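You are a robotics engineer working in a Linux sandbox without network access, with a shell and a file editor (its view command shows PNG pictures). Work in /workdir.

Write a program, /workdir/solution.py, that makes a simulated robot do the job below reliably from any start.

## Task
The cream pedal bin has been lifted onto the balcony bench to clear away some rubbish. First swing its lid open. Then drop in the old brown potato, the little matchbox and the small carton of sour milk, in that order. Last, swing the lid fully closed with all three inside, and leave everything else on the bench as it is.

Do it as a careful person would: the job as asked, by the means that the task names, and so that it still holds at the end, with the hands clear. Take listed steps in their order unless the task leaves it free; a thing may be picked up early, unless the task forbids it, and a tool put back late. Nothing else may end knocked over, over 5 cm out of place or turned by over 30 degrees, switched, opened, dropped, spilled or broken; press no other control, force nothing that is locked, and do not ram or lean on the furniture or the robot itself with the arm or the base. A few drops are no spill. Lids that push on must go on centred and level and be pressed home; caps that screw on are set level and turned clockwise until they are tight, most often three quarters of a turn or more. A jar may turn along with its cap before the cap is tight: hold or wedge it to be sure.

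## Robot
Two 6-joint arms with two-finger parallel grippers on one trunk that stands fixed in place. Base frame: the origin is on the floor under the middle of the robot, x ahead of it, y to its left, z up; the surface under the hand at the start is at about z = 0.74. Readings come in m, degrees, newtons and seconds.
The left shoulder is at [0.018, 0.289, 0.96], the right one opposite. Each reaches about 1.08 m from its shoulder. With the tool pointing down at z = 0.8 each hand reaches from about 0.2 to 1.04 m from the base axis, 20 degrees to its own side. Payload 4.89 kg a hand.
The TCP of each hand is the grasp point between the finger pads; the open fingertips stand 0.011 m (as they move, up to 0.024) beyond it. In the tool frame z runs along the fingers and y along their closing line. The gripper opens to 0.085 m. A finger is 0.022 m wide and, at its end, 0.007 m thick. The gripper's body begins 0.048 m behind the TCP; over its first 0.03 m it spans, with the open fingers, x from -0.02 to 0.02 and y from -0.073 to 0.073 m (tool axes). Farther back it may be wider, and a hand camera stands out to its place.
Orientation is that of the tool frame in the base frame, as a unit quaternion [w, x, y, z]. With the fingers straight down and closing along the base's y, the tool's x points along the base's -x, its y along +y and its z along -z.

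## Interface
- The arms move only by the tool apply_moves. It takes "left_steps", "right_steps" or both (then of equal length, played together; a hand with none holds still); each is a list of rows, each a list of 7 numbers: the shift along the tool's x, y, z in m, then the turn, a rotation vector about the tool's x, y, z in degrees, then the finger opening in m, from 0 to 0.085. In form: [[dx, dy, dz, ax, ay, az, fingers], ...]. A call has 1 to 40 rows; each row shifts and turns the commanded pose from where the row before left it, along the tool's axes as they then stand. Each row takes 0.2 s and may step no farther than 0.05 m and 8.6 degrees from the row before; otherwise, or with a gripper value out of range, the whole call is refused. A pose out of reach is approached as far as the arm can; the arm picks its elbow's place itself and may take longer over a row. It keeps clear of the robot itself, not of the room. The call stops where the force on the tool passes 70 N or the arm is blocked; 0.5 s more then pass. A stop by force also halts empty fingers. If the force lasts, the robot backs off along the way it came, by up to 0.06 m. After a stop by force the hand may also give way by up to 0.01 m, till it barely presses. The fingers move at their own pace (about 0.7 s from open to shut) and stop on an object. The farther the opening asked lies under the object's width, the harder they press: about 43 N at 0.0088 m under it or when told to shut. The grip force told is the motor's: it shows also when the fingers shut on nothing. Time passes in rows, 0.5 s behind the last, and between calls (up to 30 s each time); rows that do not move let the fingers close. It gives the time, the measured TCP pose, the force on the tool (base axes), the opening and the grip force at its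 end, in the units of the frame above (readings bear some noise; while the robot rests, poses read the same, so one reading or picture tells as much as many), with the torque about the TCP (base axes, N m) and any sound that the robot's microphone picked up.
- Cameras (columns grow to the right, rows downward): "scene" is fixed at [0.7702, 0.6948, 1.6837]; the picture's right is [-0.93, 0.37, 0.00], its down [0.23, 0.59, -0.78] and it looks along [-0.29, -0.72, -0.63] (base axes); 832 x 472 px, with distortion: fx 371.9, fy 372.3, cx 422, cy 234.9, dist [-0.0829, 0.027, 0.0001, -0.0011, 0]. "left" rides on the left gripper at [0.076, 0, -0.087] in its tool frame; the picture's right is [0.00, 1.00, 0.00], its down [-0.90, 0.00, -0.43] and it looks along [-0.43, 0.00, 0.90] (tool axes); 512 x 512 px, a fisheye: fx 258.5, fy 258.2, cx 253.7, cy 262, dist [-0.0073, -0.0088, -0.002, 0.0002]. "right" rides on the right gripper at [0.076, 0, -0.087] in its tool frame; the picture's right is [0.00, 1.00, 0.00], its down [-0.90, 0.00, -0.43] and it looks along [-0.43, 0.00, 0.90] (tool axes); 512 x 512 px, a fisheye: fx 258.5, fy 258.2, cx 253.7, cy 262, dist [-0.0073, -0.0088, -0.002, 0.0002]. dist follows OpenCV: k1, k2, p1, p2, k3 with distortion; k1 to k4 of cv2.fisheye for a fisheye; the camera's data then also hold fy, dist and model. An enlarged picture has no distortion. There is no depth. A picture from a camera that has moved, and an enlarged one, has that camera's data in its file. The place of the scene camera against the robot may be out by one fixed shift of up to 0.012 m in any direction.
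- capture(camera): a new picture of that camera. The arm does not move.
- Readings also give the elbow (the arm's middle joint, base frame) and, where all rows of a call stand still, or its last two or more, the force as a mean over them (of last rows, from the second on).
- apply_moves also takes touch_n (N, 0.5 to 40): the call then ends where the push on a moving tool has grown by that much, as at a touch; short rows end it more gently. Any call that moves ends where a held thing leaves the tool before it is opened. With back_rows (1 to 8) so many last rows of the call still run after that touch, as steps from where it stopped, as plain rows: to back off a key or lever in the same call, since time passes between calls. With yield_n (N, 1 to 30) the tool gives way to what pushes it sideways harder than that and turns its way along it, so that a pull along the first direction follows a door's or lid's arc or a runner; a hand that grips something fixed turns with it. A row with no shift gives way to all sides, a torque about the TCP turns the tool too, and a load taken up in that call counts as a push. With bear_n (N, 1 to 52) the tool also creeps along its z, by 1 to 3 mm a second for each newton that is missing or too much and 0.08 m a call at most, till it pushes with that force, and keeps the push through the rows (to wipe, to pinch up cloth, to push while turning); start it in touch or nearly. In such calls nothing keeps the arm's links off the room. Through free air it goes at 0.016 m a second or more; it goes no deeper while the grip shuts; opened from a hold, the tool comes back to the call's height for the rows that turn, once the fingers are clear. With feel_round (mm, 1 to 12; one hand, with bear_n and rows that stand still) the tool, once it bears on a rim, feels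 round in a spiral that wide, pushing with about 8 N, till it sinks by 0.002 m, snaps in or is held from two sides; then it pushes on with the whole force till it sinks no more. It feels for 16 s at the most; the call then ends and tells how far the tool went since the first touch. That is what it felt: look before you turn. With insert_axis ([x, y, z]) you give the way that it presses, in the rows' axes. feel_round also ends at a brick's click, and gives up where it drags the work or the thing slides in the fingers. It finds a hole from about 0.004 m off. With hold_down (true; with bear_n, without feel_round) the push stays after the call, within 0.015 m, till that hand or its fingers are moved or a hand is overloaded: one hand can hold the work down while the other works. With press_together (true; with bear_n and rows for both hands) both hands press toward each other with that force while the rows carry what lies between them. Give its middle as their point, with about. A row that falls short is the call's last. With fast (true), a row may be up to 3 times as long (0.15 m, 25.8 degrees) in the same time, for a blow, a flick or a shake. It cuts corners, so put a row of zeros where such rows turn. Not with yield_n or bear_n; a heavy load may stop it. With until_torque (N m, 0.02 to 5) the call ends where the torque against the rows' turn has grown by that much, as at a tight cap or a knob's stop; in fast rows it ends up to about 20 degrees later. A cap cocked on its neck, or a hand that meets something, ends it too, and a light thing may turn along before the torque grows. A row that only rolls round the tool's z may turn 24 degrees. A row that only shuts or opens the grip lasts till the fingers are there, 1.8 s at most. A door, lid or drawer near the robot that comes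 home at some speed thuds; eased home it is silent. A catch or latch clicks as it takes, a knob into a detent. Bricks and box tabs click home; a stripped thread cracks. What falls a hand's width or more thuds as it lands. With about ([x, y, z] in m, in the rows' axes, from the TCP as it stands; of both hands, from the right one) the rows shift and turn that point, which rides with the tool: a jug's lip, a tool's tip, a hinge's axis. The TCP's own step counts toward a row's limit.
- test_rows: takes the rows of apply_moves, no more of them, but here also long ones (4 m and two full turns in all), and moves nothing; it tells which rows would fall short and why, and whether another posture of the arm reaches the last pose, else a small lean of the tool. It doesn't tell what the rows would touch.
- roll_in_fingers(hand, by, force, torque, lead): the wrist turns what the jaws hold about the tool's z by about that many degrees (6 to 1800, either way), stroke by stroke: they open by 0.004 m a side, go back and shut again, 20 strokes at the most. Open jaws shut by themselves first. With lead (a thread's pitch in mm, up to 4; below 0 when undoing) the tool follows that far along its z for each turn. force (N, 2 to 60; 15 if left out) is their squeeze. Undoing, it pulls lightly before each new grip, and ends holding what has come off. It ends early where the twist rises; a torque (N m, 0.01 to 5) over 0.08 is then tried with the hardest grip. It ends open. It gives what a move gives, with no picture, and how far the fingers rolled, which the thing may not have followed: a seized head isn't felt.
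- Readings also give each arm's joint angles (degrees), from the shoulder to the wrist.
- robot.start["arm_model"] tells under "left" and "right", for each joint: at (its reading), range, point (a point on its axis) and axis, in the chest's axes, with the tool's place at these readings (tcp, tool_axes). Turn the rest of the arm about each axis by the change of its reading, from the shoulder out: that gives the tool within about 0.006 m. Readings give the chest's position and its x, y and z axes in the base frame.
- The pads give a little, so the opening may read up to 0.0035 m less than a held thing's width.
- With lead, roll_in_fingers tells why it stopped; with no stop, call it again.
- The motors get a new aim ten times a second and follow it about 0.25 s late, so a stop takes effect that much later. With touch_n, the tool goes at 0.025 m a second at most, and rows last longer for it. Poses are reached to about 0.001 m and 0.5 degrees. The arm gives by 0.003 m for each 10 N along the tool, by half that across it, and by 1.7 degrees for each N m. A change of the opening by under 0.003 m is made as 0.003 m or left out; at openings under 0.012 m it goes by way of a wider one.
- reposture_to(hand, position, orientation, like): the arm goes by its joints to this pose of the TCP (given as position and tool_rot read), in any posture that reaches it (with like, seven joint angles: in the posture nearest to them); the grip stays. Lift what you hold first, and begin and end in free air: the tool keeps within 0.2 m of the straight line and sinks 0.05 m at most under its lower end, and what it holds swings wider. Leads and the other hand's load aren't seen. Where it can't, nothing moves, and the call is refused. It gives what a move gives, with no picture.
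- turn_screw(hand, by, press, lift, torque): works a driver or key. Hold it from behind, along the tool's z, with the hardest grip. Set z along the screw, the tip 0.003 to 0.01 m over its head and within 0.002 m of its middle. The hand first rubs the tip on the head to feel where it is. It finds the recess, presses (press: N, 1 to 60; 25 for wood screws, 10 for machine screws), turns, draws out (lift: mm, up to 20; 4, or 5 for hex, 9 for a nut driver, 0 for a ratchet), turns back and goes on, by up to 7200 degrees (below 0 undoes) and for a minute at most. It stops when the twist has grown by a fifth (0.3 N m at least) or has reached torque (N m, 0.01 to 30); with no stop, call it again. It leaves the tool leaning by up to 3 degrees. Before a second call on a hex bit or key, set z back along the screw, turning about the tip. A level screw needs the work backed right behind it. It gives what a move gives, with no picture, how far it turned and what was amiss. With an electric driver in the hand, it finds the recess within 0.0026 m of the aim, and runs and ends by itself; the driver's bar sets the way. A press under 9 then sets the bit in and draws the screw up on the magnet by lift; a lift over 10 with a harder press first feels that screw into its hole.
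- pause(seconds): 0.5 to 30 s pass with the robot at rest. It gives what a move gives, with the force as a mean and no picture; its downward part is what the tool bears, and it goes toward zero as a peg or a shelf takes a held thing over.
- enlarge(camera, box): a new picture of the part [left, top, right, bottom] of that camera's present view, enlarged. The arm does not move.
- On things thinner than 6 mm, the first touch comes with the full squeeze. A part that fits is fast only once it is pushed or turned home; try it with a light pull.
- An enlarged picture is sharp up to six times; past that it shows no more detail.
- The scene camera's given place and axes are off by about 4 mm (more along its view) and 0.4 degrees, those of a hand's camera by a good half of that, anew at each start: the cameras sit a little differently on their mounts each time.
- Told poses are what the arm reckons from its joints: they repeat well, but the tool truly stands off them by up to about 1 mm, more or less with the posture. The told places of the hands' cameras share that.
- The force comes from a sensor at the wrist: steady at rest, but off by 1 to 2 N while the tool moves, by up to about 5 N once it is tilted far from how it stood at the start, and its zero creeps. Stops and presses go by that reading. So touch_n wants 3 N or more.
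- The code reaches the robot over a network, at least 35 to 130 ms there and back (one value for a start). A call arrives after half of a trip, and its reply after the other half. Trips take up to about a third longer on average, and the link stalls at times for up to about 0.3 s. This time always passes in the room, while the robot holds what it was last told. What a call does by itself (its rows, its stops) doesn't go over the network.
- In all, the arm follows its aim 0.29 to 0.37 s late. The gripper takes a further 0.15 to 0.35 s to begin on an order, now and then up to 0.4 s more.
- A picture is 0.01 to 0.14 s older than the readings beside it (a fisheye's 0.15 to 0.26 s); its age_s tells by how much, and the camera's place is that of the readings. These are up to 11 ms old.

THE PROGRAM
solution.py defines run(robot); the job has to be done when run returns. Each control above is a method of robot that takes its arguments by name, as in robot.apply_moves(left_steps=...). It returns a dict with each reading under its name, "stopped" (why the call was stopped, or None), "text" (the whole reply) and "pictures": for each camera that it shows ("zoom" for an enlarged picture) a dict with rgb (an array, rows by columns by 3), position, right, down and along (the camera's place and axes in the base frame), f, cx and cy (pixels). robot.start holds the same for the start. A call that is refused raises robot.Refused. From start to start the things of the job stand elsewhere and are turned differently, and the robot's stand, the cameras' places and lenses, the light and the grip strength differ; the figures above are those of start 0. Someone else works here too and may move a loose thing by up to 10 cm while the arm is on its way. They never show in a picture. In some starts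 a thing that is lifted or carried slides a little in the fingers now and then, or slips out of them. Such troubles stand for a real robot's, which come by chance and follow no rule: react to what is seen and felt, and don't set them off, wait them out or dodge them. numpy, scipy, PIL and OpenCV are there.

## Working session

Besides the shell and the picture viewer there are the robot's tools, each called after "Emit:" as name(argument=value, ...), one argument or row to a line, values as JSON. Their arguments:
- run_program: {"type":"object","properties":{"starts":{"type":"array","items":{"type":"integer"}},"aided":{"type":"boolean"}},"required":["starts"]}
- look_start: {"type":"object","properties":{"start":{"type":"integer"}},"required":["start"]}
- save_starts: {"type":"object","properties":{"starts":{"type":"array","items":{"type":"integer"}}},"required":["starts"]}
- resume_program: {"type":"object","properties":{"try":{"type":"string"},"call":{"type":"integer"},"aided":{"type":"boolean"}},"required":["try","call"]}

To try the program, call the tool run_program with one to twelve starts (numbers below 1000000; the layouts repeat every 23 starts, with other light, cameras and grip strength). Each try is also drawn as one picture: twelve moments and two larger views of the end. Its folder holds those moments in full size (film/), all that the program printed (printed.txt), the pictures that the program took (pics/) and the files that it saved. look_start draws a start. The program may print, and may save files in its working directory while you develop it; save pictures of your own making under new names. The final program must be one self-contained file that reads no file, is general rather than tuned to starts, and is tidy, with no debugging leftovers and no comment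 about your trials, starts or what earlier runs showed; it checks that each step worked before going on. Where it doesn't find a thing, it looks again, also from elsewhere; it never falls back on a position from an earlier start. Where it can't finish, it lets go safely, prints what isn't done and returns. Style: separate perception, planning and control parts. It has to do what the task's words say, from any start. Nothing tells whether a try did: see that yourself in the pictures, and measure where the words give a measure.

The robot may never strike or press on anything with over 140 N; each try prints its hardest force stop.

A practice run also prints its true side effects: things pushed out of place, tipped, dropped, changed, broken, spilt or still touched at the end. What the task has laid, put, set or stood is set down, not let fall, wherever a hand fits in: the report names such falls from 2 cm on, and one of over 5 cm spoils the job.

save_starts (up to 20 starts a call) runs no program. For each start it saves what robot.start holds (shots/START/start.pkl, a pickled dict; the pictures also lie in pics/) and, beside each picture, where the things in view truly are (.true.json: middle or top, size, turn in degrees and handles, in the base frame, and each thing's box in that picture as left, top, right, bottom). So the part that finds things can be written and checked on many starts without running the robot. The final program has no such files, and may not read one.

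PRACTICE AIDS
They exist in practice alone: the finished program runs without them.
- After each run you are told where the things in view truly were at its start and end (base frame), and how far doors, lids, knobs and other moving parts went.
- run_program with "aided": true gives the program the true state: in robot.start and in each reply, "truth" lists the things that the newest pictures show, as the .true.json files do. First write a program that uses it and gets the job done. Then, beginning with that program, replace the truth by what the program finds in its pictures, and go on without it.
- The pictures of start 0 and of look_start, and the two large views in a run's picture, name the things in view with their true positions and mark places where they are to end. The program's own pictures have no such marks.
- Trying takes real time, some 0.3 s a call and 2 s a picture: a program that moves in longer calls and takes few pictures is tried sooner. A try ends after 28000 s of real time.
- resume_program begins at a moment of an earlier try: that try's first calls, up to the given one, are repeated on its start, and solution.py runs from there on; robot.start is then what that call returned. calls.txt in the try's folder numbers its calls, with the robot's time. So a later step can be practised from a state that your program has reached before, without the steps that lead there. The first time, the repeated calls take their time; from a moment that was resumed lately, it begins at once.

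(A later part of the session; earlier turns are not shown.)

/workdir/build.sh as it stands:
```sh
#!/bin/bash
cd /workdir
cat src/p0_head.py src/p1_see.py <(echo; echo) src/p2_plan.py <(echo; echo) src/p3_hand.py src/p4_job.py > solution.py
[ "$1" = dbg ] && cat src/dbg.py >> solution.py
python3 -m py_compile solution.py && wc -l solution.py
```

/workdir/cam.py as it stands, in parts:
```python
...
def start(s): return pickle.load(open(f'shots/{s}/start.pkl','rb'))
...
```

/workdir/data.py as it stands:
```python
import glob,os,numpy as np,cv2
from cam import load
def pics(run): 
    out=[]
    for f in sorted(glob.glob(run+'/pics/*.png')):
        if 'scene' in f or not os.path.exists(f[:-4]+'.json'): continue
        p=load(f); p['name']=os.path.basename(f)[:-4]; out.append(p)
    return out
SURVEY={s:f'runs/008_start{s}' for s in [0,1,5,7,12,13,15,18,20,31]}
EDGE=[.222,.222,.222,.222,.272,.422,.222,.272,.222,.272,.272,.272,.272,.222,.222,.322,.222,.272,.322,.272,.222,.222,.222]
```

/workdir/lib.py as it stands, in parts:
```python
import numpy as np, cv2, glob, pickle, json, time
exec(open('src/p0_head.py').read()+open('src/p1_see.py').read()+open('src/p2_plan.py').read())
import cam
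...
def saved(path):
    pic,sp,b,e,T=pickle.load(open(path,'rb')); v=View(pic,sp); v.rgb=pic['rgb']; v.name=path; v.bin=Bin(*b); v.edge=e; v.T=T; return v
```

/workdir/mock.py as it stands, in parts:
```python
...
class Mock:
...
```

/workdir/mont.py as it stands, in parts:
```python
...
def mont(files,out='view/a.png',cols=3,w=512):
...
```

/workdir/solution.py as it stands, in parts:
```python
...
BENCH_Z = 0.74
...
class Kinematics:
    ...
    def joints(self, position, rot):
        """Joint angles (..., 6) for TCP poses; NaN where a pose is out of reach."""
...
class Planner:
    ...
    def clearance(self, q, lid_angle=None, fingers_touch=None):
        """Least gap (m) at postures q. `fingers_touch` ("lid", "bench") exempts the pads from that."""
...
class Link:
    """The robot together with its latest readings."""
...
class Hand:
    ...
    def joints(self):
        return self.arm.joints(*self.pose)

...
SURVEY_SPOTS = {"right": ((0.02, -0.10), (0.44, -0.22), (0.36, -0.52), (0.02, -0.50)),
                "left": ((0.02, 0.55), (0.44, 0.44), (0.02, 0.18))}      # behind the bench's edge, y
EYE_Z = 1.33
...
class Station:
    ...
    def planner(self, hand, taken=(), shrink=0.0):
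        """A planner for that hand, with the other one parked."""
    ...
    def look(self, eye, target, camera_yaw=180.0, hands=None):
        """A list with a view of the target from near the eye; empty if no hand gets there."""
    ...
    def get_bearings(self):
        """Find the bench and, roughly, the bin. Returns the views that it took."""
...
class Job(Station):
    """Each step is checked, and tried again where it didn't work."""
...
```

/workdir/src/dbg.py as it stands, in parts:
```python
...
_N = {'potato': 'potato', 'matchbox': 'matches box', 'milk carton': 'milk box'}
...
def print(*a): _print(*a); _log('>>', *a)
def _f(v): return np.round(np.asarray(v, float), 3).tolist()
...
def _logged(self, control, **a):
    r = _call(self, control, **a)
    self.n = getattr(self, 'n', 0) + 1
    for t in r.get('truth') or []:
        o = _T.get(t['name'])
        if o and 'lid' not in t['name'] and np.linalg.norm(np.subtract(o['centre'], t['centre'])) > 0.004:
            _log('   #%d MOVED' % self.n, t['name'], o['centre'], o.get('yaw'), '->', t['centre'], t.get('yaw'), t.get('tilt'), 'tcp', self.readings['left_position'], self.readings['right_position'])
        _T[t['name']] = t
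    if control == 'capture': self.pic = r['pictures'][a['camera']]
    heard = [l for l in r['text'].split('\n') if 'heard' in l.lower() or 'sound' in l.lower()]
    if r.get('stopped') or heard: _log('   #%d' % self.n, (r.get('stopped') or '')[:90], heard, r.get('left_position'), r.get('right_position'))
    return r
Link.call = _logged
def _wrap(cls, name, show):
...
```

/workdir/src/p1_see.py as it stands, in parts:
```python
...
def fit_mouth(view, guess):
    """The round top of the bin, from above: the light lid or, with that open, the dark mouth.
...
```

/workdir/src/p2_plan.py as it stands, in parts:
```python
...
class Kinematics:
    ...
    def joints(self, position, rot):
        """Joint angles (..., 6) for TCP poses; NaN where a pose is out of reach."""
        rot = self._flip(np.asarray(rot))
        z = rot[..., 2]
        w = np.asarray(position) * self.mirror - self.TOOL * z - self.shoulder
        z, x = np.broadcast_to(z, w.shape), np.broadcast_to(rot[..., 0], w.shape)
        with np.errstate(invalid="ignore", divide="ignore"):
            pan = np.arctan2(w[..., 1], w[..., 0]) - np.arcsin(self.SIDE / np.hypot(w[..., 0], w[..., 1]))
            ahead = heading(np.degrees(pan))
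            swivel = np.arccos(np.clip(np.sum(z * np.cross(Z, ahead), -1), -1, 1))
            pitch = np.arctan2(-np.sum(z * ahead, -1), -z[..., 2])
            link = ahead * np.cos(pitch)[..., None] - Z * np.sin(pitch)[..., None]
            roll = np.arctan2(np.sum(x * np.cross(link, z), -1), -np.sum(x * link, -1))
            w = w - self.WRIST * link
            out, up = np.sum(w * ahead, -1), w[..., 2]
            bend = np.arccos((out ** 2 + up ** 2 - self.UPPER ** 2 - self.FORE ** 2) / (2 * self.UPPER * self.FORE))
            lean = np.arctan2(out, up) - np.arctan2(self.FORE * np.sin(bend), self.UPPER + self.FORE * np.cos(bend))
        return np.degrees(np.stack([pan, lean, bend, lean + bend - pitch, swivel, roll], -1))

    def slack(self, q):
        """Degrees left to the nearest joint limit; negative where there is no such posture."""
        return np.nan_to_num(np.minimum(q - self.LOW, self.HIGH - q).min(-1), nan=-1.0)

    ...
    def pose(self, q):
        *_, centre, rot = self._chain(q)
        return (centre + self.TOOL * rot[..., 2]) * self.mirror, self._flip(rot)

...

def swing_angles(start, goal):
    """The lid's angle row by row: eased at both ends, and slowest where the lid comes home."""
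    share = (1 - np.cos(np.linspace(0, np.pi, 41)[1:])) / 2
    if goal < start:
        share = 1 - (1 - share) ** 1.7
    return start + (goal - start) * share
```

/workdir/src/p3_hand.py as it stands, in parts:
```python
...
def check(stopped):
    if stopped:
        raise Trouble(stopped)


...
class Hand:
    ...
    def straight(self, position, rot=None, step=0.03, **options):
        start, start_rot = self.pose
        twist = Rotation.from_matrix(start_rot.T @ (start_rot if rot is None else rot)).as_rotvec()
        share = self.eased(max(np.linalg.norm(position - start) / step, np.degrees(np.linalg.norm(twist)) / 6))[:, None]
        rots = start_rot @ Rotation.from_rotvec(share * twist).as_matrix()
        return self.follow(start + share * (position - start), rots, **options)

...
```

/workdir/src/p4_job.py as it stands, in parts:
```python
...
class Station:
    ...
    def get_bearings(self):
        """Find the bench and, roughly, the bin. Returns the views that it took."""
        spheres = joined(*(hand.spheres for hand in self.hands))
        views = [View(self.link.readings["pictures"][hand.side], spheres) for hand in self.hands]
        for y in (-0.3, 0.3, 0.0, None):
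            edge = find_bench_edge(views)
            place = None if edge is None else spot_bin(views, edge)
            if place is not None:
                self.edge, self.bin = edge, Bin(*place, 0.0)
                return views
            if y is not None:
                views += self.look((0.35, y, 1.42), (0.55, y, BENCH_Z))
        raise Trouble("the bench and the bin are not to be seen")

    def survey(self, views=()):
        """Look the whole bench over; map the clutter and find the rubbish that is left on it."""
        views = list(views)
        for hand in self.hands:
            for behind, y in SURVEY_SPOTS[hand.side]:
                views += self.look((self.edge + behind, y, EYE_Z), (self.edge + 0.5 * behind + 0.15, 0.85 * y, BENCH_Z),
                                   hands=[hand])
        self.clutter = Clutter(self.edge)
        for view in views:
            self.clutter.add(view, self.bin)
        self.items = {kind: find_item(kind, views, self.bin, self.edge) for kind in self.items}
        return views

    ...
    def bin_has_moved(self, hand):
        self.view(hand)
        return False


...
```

View /workdir/runs/011_start6/film.png

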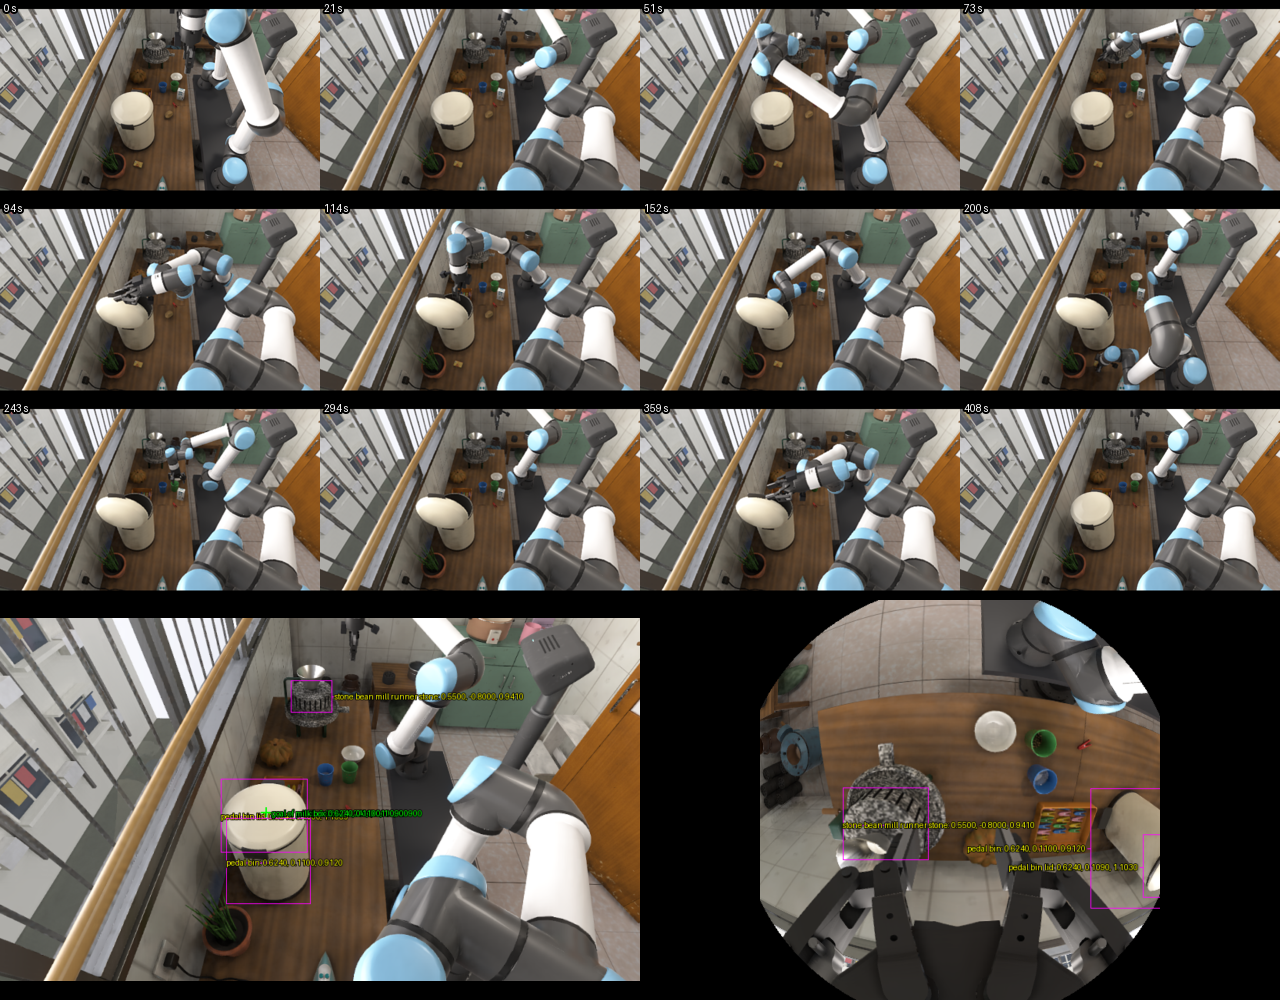

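```bash
cd /workdir && for s in 2 4 6; do echo "== $s"; grep -v MOVED runs/011_start$s/log.txt | cut -c1-130; done
```

```text
== 2
  find potato 9 ([0.368, 0.0, 0.766], 48, 'm0.80', ([-5.0, -3.0, 0.0], -11)) 
  find matchbox 9 ([0.401, 0.266, 0.748], 33, 'm0.75', ([-2.0, -1.0, 0.0], 1)) 
  find milk carton 9 ([0.479, -0.272, 0.795], 45, 'm0.92', ([-4.0, -3.0, 0.0], 2)) 
bin 2 [0.652, 0.068, 176.0, 0.0] ('err', [-0.8, -0.5, 0.0, 0.0])
  #23 Swing right merit 0.069 Swing(shut=array([60.,  0.]), open=array([ 60., -10.]), flip=-1)
bin 2 [0.652, 0.069, 175.5, 92.0] ('err', [-0.8, 0.1, -0.5, 0.2])
  #36 Grasp left merit 0.044 tilt 0 w 0.058 o 0.085
  find potato 1 ([0.369, 0.0, 0.766], 48, 'm0.88', ([-4.0, -3.0, 0.0], -11)) 
  #40 grip True ask 0.0460 0.0568 29.1
  #42 Drop left merit 0.153 [0.632, 0.081, 0.915]
  #44 release 0.0559 27.3 [0.2, 0.9, -1.6]
   #45  ['heard: thud'] [0.6313, 0.0813, 0.9142] [0.36, -0.6203, 1.2495]
bin 2 [0.652, 0.069, 176.0, 94.0] ('err', [-0.7, -0.4, 0.0, 0.0])
  added True 210
  #52 Grasp left merit 0.044 tilt 0 w 0.036 o 0.066
  find matchbox 1 ([0.401, 0.265, 0.748], 33, 'm0.84', ([-2.0, -2.0, 0.0], 1)) 
  #56 grip True ask 0.0290 0.0355 17.8
  #58 Drop left merit 0.151 [0.632, 0.081, 0.915]
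  #60 release 0.0355 17.5 [0.0, 0.3, 0.3]
bin 2 [0.652, 0.069, 176.0, 94.0] ('err', [-0.8, -0.3, 0.0, 0.0])
  added True 506
  #68 Grasp left merit 0.035 tilt 0 w 0.040 o 0.070
  find milk carton 1 ([0.481, -0.271, 0.795], 42, 'm0.99', ([-2.0, -2.0, 0.0], -1)) 
  #72 grip True ask 0.0330 0.0388 17.8
  #74 Drop left merit 0.154 [0.669, 0.071, 0.915]
  #76 release 0.0388 17.8 [0.4, 0.8, -1.3]
bin 2 [0.652, 0.068, 176.0, 94.0] ('err', [-0.7, -0.6, 0.0, 0.0])
  added True 1787
  #85 Swing right merit 0.069 Swing(shut=array([60.,  0.]), open=array([ 60., -10.]), flip=-1)
bin 2 [0.652, 0.069, 176.0, 0.0] ('err', [-1.2, 0.0, 0.0, 0.0])
>> Done: all three are in the bin and its lid is shut.
cpu 48
== 4
  find potato 9 ([0.525, -0.128, 0.766], 66, 'm0.83', ([-2.0, -1.0, 0.0], -14)) 
  find matchbox 9 ([0.617, 0.374, 0.748], 48, 'm0.86', ([1.0, 1.0, 0.0], -1)) 
  find milk carton 9 ([0.503, -0.271, 0.795], 159, 'm0.95', ([0.0, 1.0, 0.0], 2)) 
bin 2 [0.56, 0.147, 185.0, 0.0] ('err', [0.8, -0.4, 0.0, 0.0])
  #23 Swing right merit 0.069 Swing(shut=array([60.,  0.]), open=array([ 60., -10.]), flip=-1)
bin 2 [0.56, 0.147, 185.0, 94.0] ('err', [0.7, 0.2, 0.0, 0.0])
  #37 Grasp right merit 0.043 tilt 0 w 0.058 o 0.085
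  find potato 1 ([0.524, -0.13, 0.766], 69, 'm0.91', ([-3.0, -3.0, 0.0], -11)) 
  #41 grip True ask 0.0460 0.0564 29.4
  #43 Drop right merit 0.151 [0.536, 0.141, 0.915]
  #45 release 0.0564 29.5 [-0.1, -1.0, -1.6]
   #46  ['heard: thud'] [0.361, 0.6207, 1.2491] [0.5358, 0.1405, 0.9145]
bin 2 [0.56, 0.147, 185.0, 94.0] ('err', [1.1, 0.0, 0.0, 0.0])
  added True 258
  #54 Grasp left merit 0.046 tilt 0 w 0.036 o 0.066
  find matchbox 1 ([0.617, 0.374, 0.748], 48, 'm0.88', ([1.0, 1.0, 0.0], -1)) 
  #58 grip True ask 0.0290 0.0356 19.3
  #60 Drop left merit 0.154 [0.569, 0.174, 0.915]
  #62 release 0.0356 19.6 [-0.5, 0.9, -0.3]
bin 2 [0.56, 0.147, 185.0, 94.0] ('err', [0.6, -0.2, 0.0, 0.0])
  added True 218
  #70 Grasp left merit 0.043 tilt 0 w 0.040 o 0.070
  find milk carton 1 ([0.504, -0.271, 0.795], 159, 'm0.85', ([1.0, 1.0, 0.0], 2)) 
  #74 grip True ask 0.0330 0.0388 18.1
  #76 Drop left merit 0.153 [0.58, 0.133, 0.915]
  #78 release 0.0388 18.3 [0.3, 0.7, -2.9]
bin 2 [0.558, 0.146, 185.0, 94.0] ('err', [-0.8, -1.2, 0.0, 0.0])
  added True 1511
  #88 Swing right merit 0.069 Swing(shut=array([60.,  0.]), open=array([ 60., -10.]), flip=-1)
   #92  ['heard: thud'] [0.3598, 0.6199, 1.2503] [0.4085, 0.108, 1.0914]
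bin 2 [0.559, 0.147, 185.0, 0.0] ('err', [0.3, -0.3, 0.0, 0.0])
>> Done: all three are in the bin and its lid is shut.
cpu 48
== 6
  find potato 9 ([0.394, -0.093, 0.766], 66, 'm0.77', ([-4.0, -6.0, 0.0], -12)) 
  find matchbox 9 ([0.591, 0.321, 0.748], 165, 'm0.73', ([-6.0, -3.0, 0.0], -2)) 
  find milk carton 9 ([0.294, -0.287, 0.795], 162, 'm0.87', ([-3.0, -4.0, 0.0], -1)) 
bin 2 [0.624, 0.109, 266.0, 0.0] ('err', [0.1, -1.2, 0.0, 0.0])
  #23 Swing right merit 0.069 Swing(shut=array([-70.,   0.]), open=array([-70., -10.]), flip=-1)
bin 2 [0.623, 0.111, 266.5, 92.0] ('err', [-1.3, 1.4, 0.5, 0.5])
  #35 Grasp right merit 0.042 tilt 0 w 0.058 o 0.085
  find potato 1 ([0.397, -0.092, 0.766], 66, 'm0.91', ([-1.0, -5.0, 0.0], -12)) 
  #39 grip True ask 0.0460 0.0565 32.2
  #42 Drop right merit 0.150 [0.599, 0.105, 0.915]
  #44 release 0.0565 32.2 [0.4, -0.4, -2.0]
   #45  ['heard: thud'] [0.3595, 0.6198, 1.2512] [0.5976, 0.1043, 0.9151]
bin 2 [0.622, 0.111, 266.0, 93.0] ('err', [-2.5, 1.1, 0.0, 1.5])
  added True 636
  #53 Grasp left merit 0.032 tilt 23 w 0.036 o 0.066
  find matchbox 1 ([0.594, 0.323, 0.748], 168, 'm0.72', ([-3.0, -1.0, 0.0], 1)) 
  #57 grip True ask 0.0290 0.0352 33.4
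  #59 Drop left merit 0.081 [0.608, 0.094, 1.073]
  #61 release 0.0352 33.4 [0.7, 1.0, -1.7]
   #62  ['heard: thud'] [0.6089, 0.0942, 1.0738] [0.3604, -0.6202, 1.2493]
bin 2 [0.621, 0.11, 266.5, 92.0] ('err', [-2.8, -0.2, 0.5, 0.5])
  added True 565
  #70 Grasp right merit 0.025 tilt 18 w 0.060 o 0.085
  find milk carton 1 ([0.296, -0.282, 0.795], 162, 'm0.64', ([-1.0, 1.0, 0.0], -1)) REJECTED
  find milk carton 7 ([0.294, -0.287, 0.795], 162, 'm0.86', ([-3.0, -4.0, 0.0], -1)) 
  #88 Grasp right merit 0.018 tilt 19 w 0.060 o 0.085
  find milk carton 1 ([0.298, -0.285, 0.795], 162, 'm0.95', ([1.0, -2.0, 0.0], -1)) 
  #92 grip True ask 0.0530 0.066 33.1
  #94 Drop right merit 0.140 [0.603, 0.108, 0.915]
  #96 release 0.0595 30.5 [0.4, -0.9, -2.9]
bin 2 [0.623, 0.111, 266.0, 93.0] ('err', [-0.9, 1.4, 0.0, 1.5])
  added True 1551
  #104 Swing right merit 0.069 Swing(shut=array([-70.,   0.]), open=array([-70., -10.]), flip=-1)
   #108  ['heard: thud'] [0.3585, 0.6202, 1.2502] [0.5877, -0.0344, 1.0907]
bin 2 [0.624, 0.109, 266.0, 0.0] ('err', [-0.1, -1.1, 0.0, 0.0])
>> Done: all three are in the bin and its lid is shut.
cpu 54
```

```bash
cd /workdir && python3 - <<'E'
s=open('src/dbg.py').read()
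s=s.replace("if o and 'lid' not in t['name'] and np.linalg.norm(np.subtract(o['centre'], t['centre'])) > 0.004:",
"if o and t['name'] in (*_N.values(), 'pedal bin') and max(o['centre'][2], t['centre'][2]) < (0.93 if t['name'] == 'pedal bin' else 0.8) and np.linalg.norm(np.subtract(o['centre'], t['centre'])) > 0.006:")
s=s.replace("Link.call = _logged","Link.call = _logged; Link.n = 0")
s=s.replace("'tcp', self.readings['left_position'], self.readings['right_position'])","'tcp', _f(self.readings['left_position']), _f(self.readings['right_position']))")
open('src/dbg.py','w').write(s)
E
./build.sh; cat > t15.py <<'E'
import sys,time
from mock import *
g={'__name__':'x'}; import types
m=types.ModuleType('sol'); sys.modules['sol']=m; exec(open('solution.py').read(),m.__dict__); globals().update({k:v for k,v in m.__dict__.items() if k[0]!='_'})
for n in map(int,sys.argv[1:]):
    j=Job(Mock(n)); j.get_bearings(); out=[]
    for hand in j.hands:
        p=j.planner(hand); out.append((np.round(hand.joints).astype(int).tolist(),round(float(p.clearance(hand.joints[None])[0]),3)))
    ok=''
    for hand in j.hands:
        for behind,y in SURVEY_SPOTS[hand.side]:
            try: ok+=str(len(j.look((j.edge + behind, y, EYE_Z), (j.edge + 0.5 * behind + 0.15, 0.85 * y, BENCH_Z),hands=[hand])))
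            except Trouble as t: ok+='T'
    print(n,ok,out if ok!='1111111' or len(sys.argv)<4 else '')
E
python3 t15.py $(seq 0 39) | tr '\n' ';'
```

```text
1516 solution.py
0 1111111 ;1 1111111 ;2 1111111 ;3 0000TTT [([29, 24, 1, 25, 90, 29], -1.0), ([10, -7, 42, 35, 90, 11], 0.082)];4 1111111 ;5 1111111 ;6 1111111 ;7 1111111 ;8 1111111 ;9 1111111 ;10 1111111 ;11 1111111 ;12 1111111 ;13 1111111 ;14 1111111 ;15 1111111 ;16 1111111 ;17 1111111 ;18 1111111 ;19 1111111 ;20 1111111 ;21 0000TTT [([29, 24, 2, 26, 90, 29], -1.0), ([12, -5, 40, 36, 90, 12], 0.082)];22 1111111 ;23 1111111 ;24 1111111 ;25 1111111 ;26 1111111 ;27 1111111 ;28 1111111 ;29 1111111 ;30 1111111 ;31 1111111 ;32 1111111 ;33 1111111 ;34 1111111 ;35 1111111 ;36 1111111 ;37 1111111 ;38 0000TTT [([29, 22, 5, 27, 90, 29], -1.0), ([15, -3, 38, 36, 90, 15], 0.082)];39 1111111 ;
```

```bash
cd /workdir && python3 - <<'E'
from cam import start
import numpy as np
R=[(n,start(n)) for n in range(40)]
for n,s in R:
    if n in (0,3,21,38) : print(n,s['right_position'],s['right_joint angles'],s['left_position'],s['left_joint angles'])
for k in ('right_position','left_position','right_joint angles','left_joint angles','right_tool_rot'):
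    a=np.array([s[k] for n,s in R]); print(k,a.min(0),a.max(0))
print(sorted(round(s['right_joint angles'][3]) for n,s in R))
print([ (j if not isinstance(j,list) else j) for j in [R[0][1]['arm_model']['right']['range']]])
E
```

```text
0 [0.359, -0.1475, 1.4608] [23.0, 7.8, 0.0, 27.0, 34.8, 90.0, 23.0] [0.3375, 0.1911, 1.4612] [17.7, 0.7, 0.0, 35.1, 35.8, 90.0, 17.7]
3 [0.3779, -0.0879, 1.4608] [29.3, 23.1, 0.0, 3.1, 26.2, 90.0, 29.3] [0.3059, 0.2394, 1.4607] [10.4, -6.8, 0.0, 41.9, 35.0, 90.2, 10.8]
21 [0.3787, -0.087, 1.4602] [29.4, 23.6, 0.0, 2.3, 25.9, 90.0, 29.5] [0.316, 0.226, 1.4611] [12.6, -4.8, 0.0, 40.2, 35.5, 90.1, 12.4]
38 [0.3775, -0.091, 1.4605] [29.0, 21.4, 0.0, 6.4, 27.7, 90.0, 29.1] [0.3253, 0.2116, 1.4607] [14.9, -2.6, 0.0, 38.3, 35.7, 90.1, 14.8]
right_position [ 0.3295 -0.2822  1.2292] [ 0.5131 -0.087   1.4842]
left_position [0.2975 0.1273 1.2294] [0.5126 0.2822 1.488 ]
right_joint angles [ 0.5 -3.8  0.   2.3 25.9 89.9  0.5] [29.4 23.6  0.  81.  77.1 90.1 29.5]
left_joint angles [ 0.5 -8.4  0.  18.9 27.8 89.9  0.5] [25.2 11.6  0.  80.9 77.1 90.2 25.2]
right_tool_rot [-0.001 -0.002  1.    -0.001] [0.002 0.001 1.    0.001]
[2, 3, 6, 11, 11, 14, 14, 14, 15, 16, 16, 16, 16, 17, 17, 18, 18, 19, 19, 20, 20, 21, 21, 22, 23, 24, 25, 25, 25, 26, 27, 30, 35, 37, 81, 81, 81, 81, 81, 81]
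[[[-170.0, 170.0], [-95.0, 112.0], [0.0, 0.0], [2.0, 164.0], [-66.0, 273.0], [-170.0, 170.0], [-175.0, 175.0]]]
```

```bash
cd /workdir && python3 - <<'E'
s=open('src/p2_plan.py').read()
old="""            bend = np.arccos((out ** 2 + up ** 2 - self.UPPER ** 2 - self.FORE ** 2) / (2 * self.UPPER * self.FORE))
"""
new="""            stretch = (out ** 2 + up ** 2 - self.UPPER ** 2 - self.FORE ** 2) / (2 * self.UPPER * self.FORE)
            bend = np.arccos(np.clip(stretch, -1, 1))
"""
assert old in s
s=s.replace(old,new).replace('"""Joint angles (..., 6) for TCP poses; NaN where a pose is out of reach."""','"""Joint angles (..., 6) for TCP poses; past the limits or NaN where a pose is out of reach."""')
old=s[s.index("def swing_angles"):]
new='''def swing_angles(start, goal):
    """The lid's angle row by row: eased at both ends, and crawling where the lid comes home."""
    share = (1 - np.cos(np.linspace(0, np.pi, 41)[1:])) / 2
    if goal > 0 or start < 6:
        return start + (goal - start) * share
    return np.r_[start + (6 - start) * share, np.linspace(6, 0, 41)[1:]]
'''
s=s.replace(old,new)
open('src/p2_plan.py','w').write(s)
s=open('src/p4_job.py').read()
old="""        for y in (-0.3, 0.3, 0.0, None):
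"""
new="""        for hand in self.hands:
            if hand.arm.slack(hand.joints) < 8:                 # an arm that starts stretched out is bent first
                check(hand.straight(hand.pose[0] - 0.04 * Z, step=0.01))
        for y in (-0.3, 0.3, 0.0, None):
"""
s=s.replace(old,new)
open('src/p4_job.py','w').write(s)
E
./build.sh; python3 t15.py 3 21 38 0 | tr '\n' ';'; python3 - <<'E'
import os; os.chdir('/workdir')
import sys; sys.path.insert(0,'.')
from lib import *
F=sorted(glob.glob('runs/011_start[246]/view_*bin_has_moved.pkl'))
mont([saved(f).rgb[...,::-1].copy() for f in F],cols=5,w=300)
E
```

```text
1520 solution.py
3 1111111 ;21 1111111 ;38 1111111 ;0 1111111 ;
```

View /workdir/view/a.png

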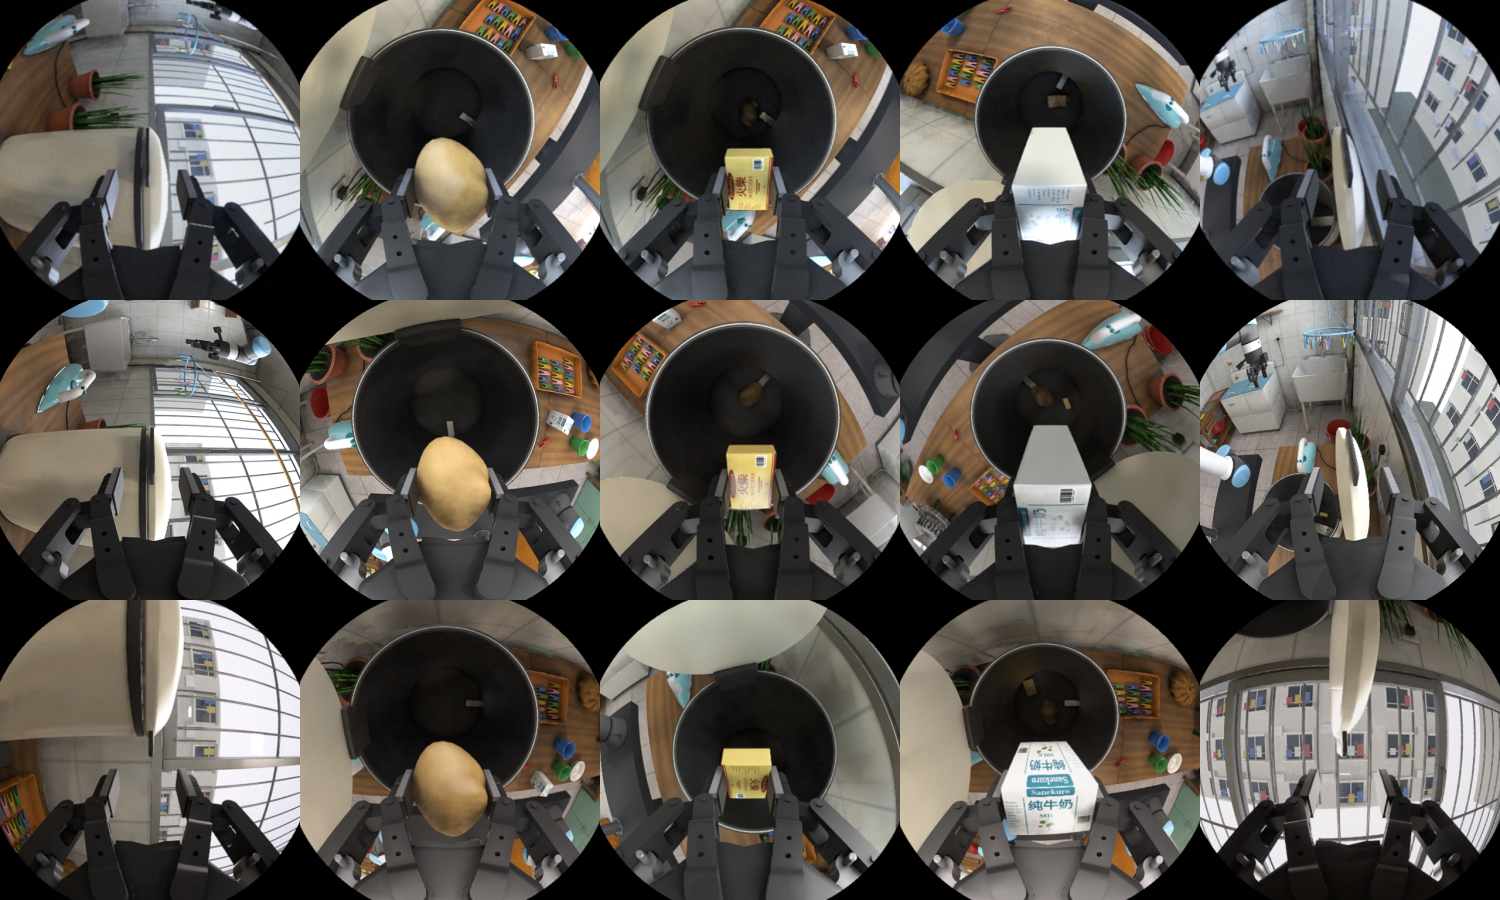

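```bash
cd /workdir && python3 - <<'E'
import sys; sys.path.insert(0,'.')
from lib import *
for f in sorted(glob.glob('runs/011_start[246]/view_*bin_has_moved.pkl')):
    v=saved(f); r=fit_mouth(v,v.bin); print(f[9:24], r and (bool(r[0]),np.round(1e3*(r[1]-v.bin.foot)[:2],1).tolist(),round(float(r[2]),3)))
E
./build.sh dbg
cat > sumlog.sh <<'E'
#!/bin/bash
# prints only the notable lines of a batch
for d in runs/$1_start*; do echo "== ${d#runs/} $(grep -c Grasp $d/log.txt) grasps $(grep cpu $d/log.txt)"; grep -E "MOVED|REJECT|NO WAY|>>|stopped|False|bin . None|tuple" $d/log.txt | grep -v ">> Done" | cut -c1-${2:-190}; done
E
chmod +x sumlog.sh
```

```text
start2/view_024 None
start2/view_043 None
start2/view_059 (False, [0.8, -1.8], 1.004)
start2/view_075 (False, [-1.4, -0.8], 1.0)
start2/view_086 None
start4/view_024 None
start4/view_044 (False, [2.1, -1.0], 0.983)
start4/view_061 (False, [-3.2, 1.0], 1.012)
start4/view_077 (False, [0.8, 1.9], 1.011)
start4/view_089 None
start6/view_024 None
start6/view_043 None
start6/view_060 (False, [1.8, 1.6], 1.021)
start6/view_095 None
start6/view_105 None
1591 solution.py
```

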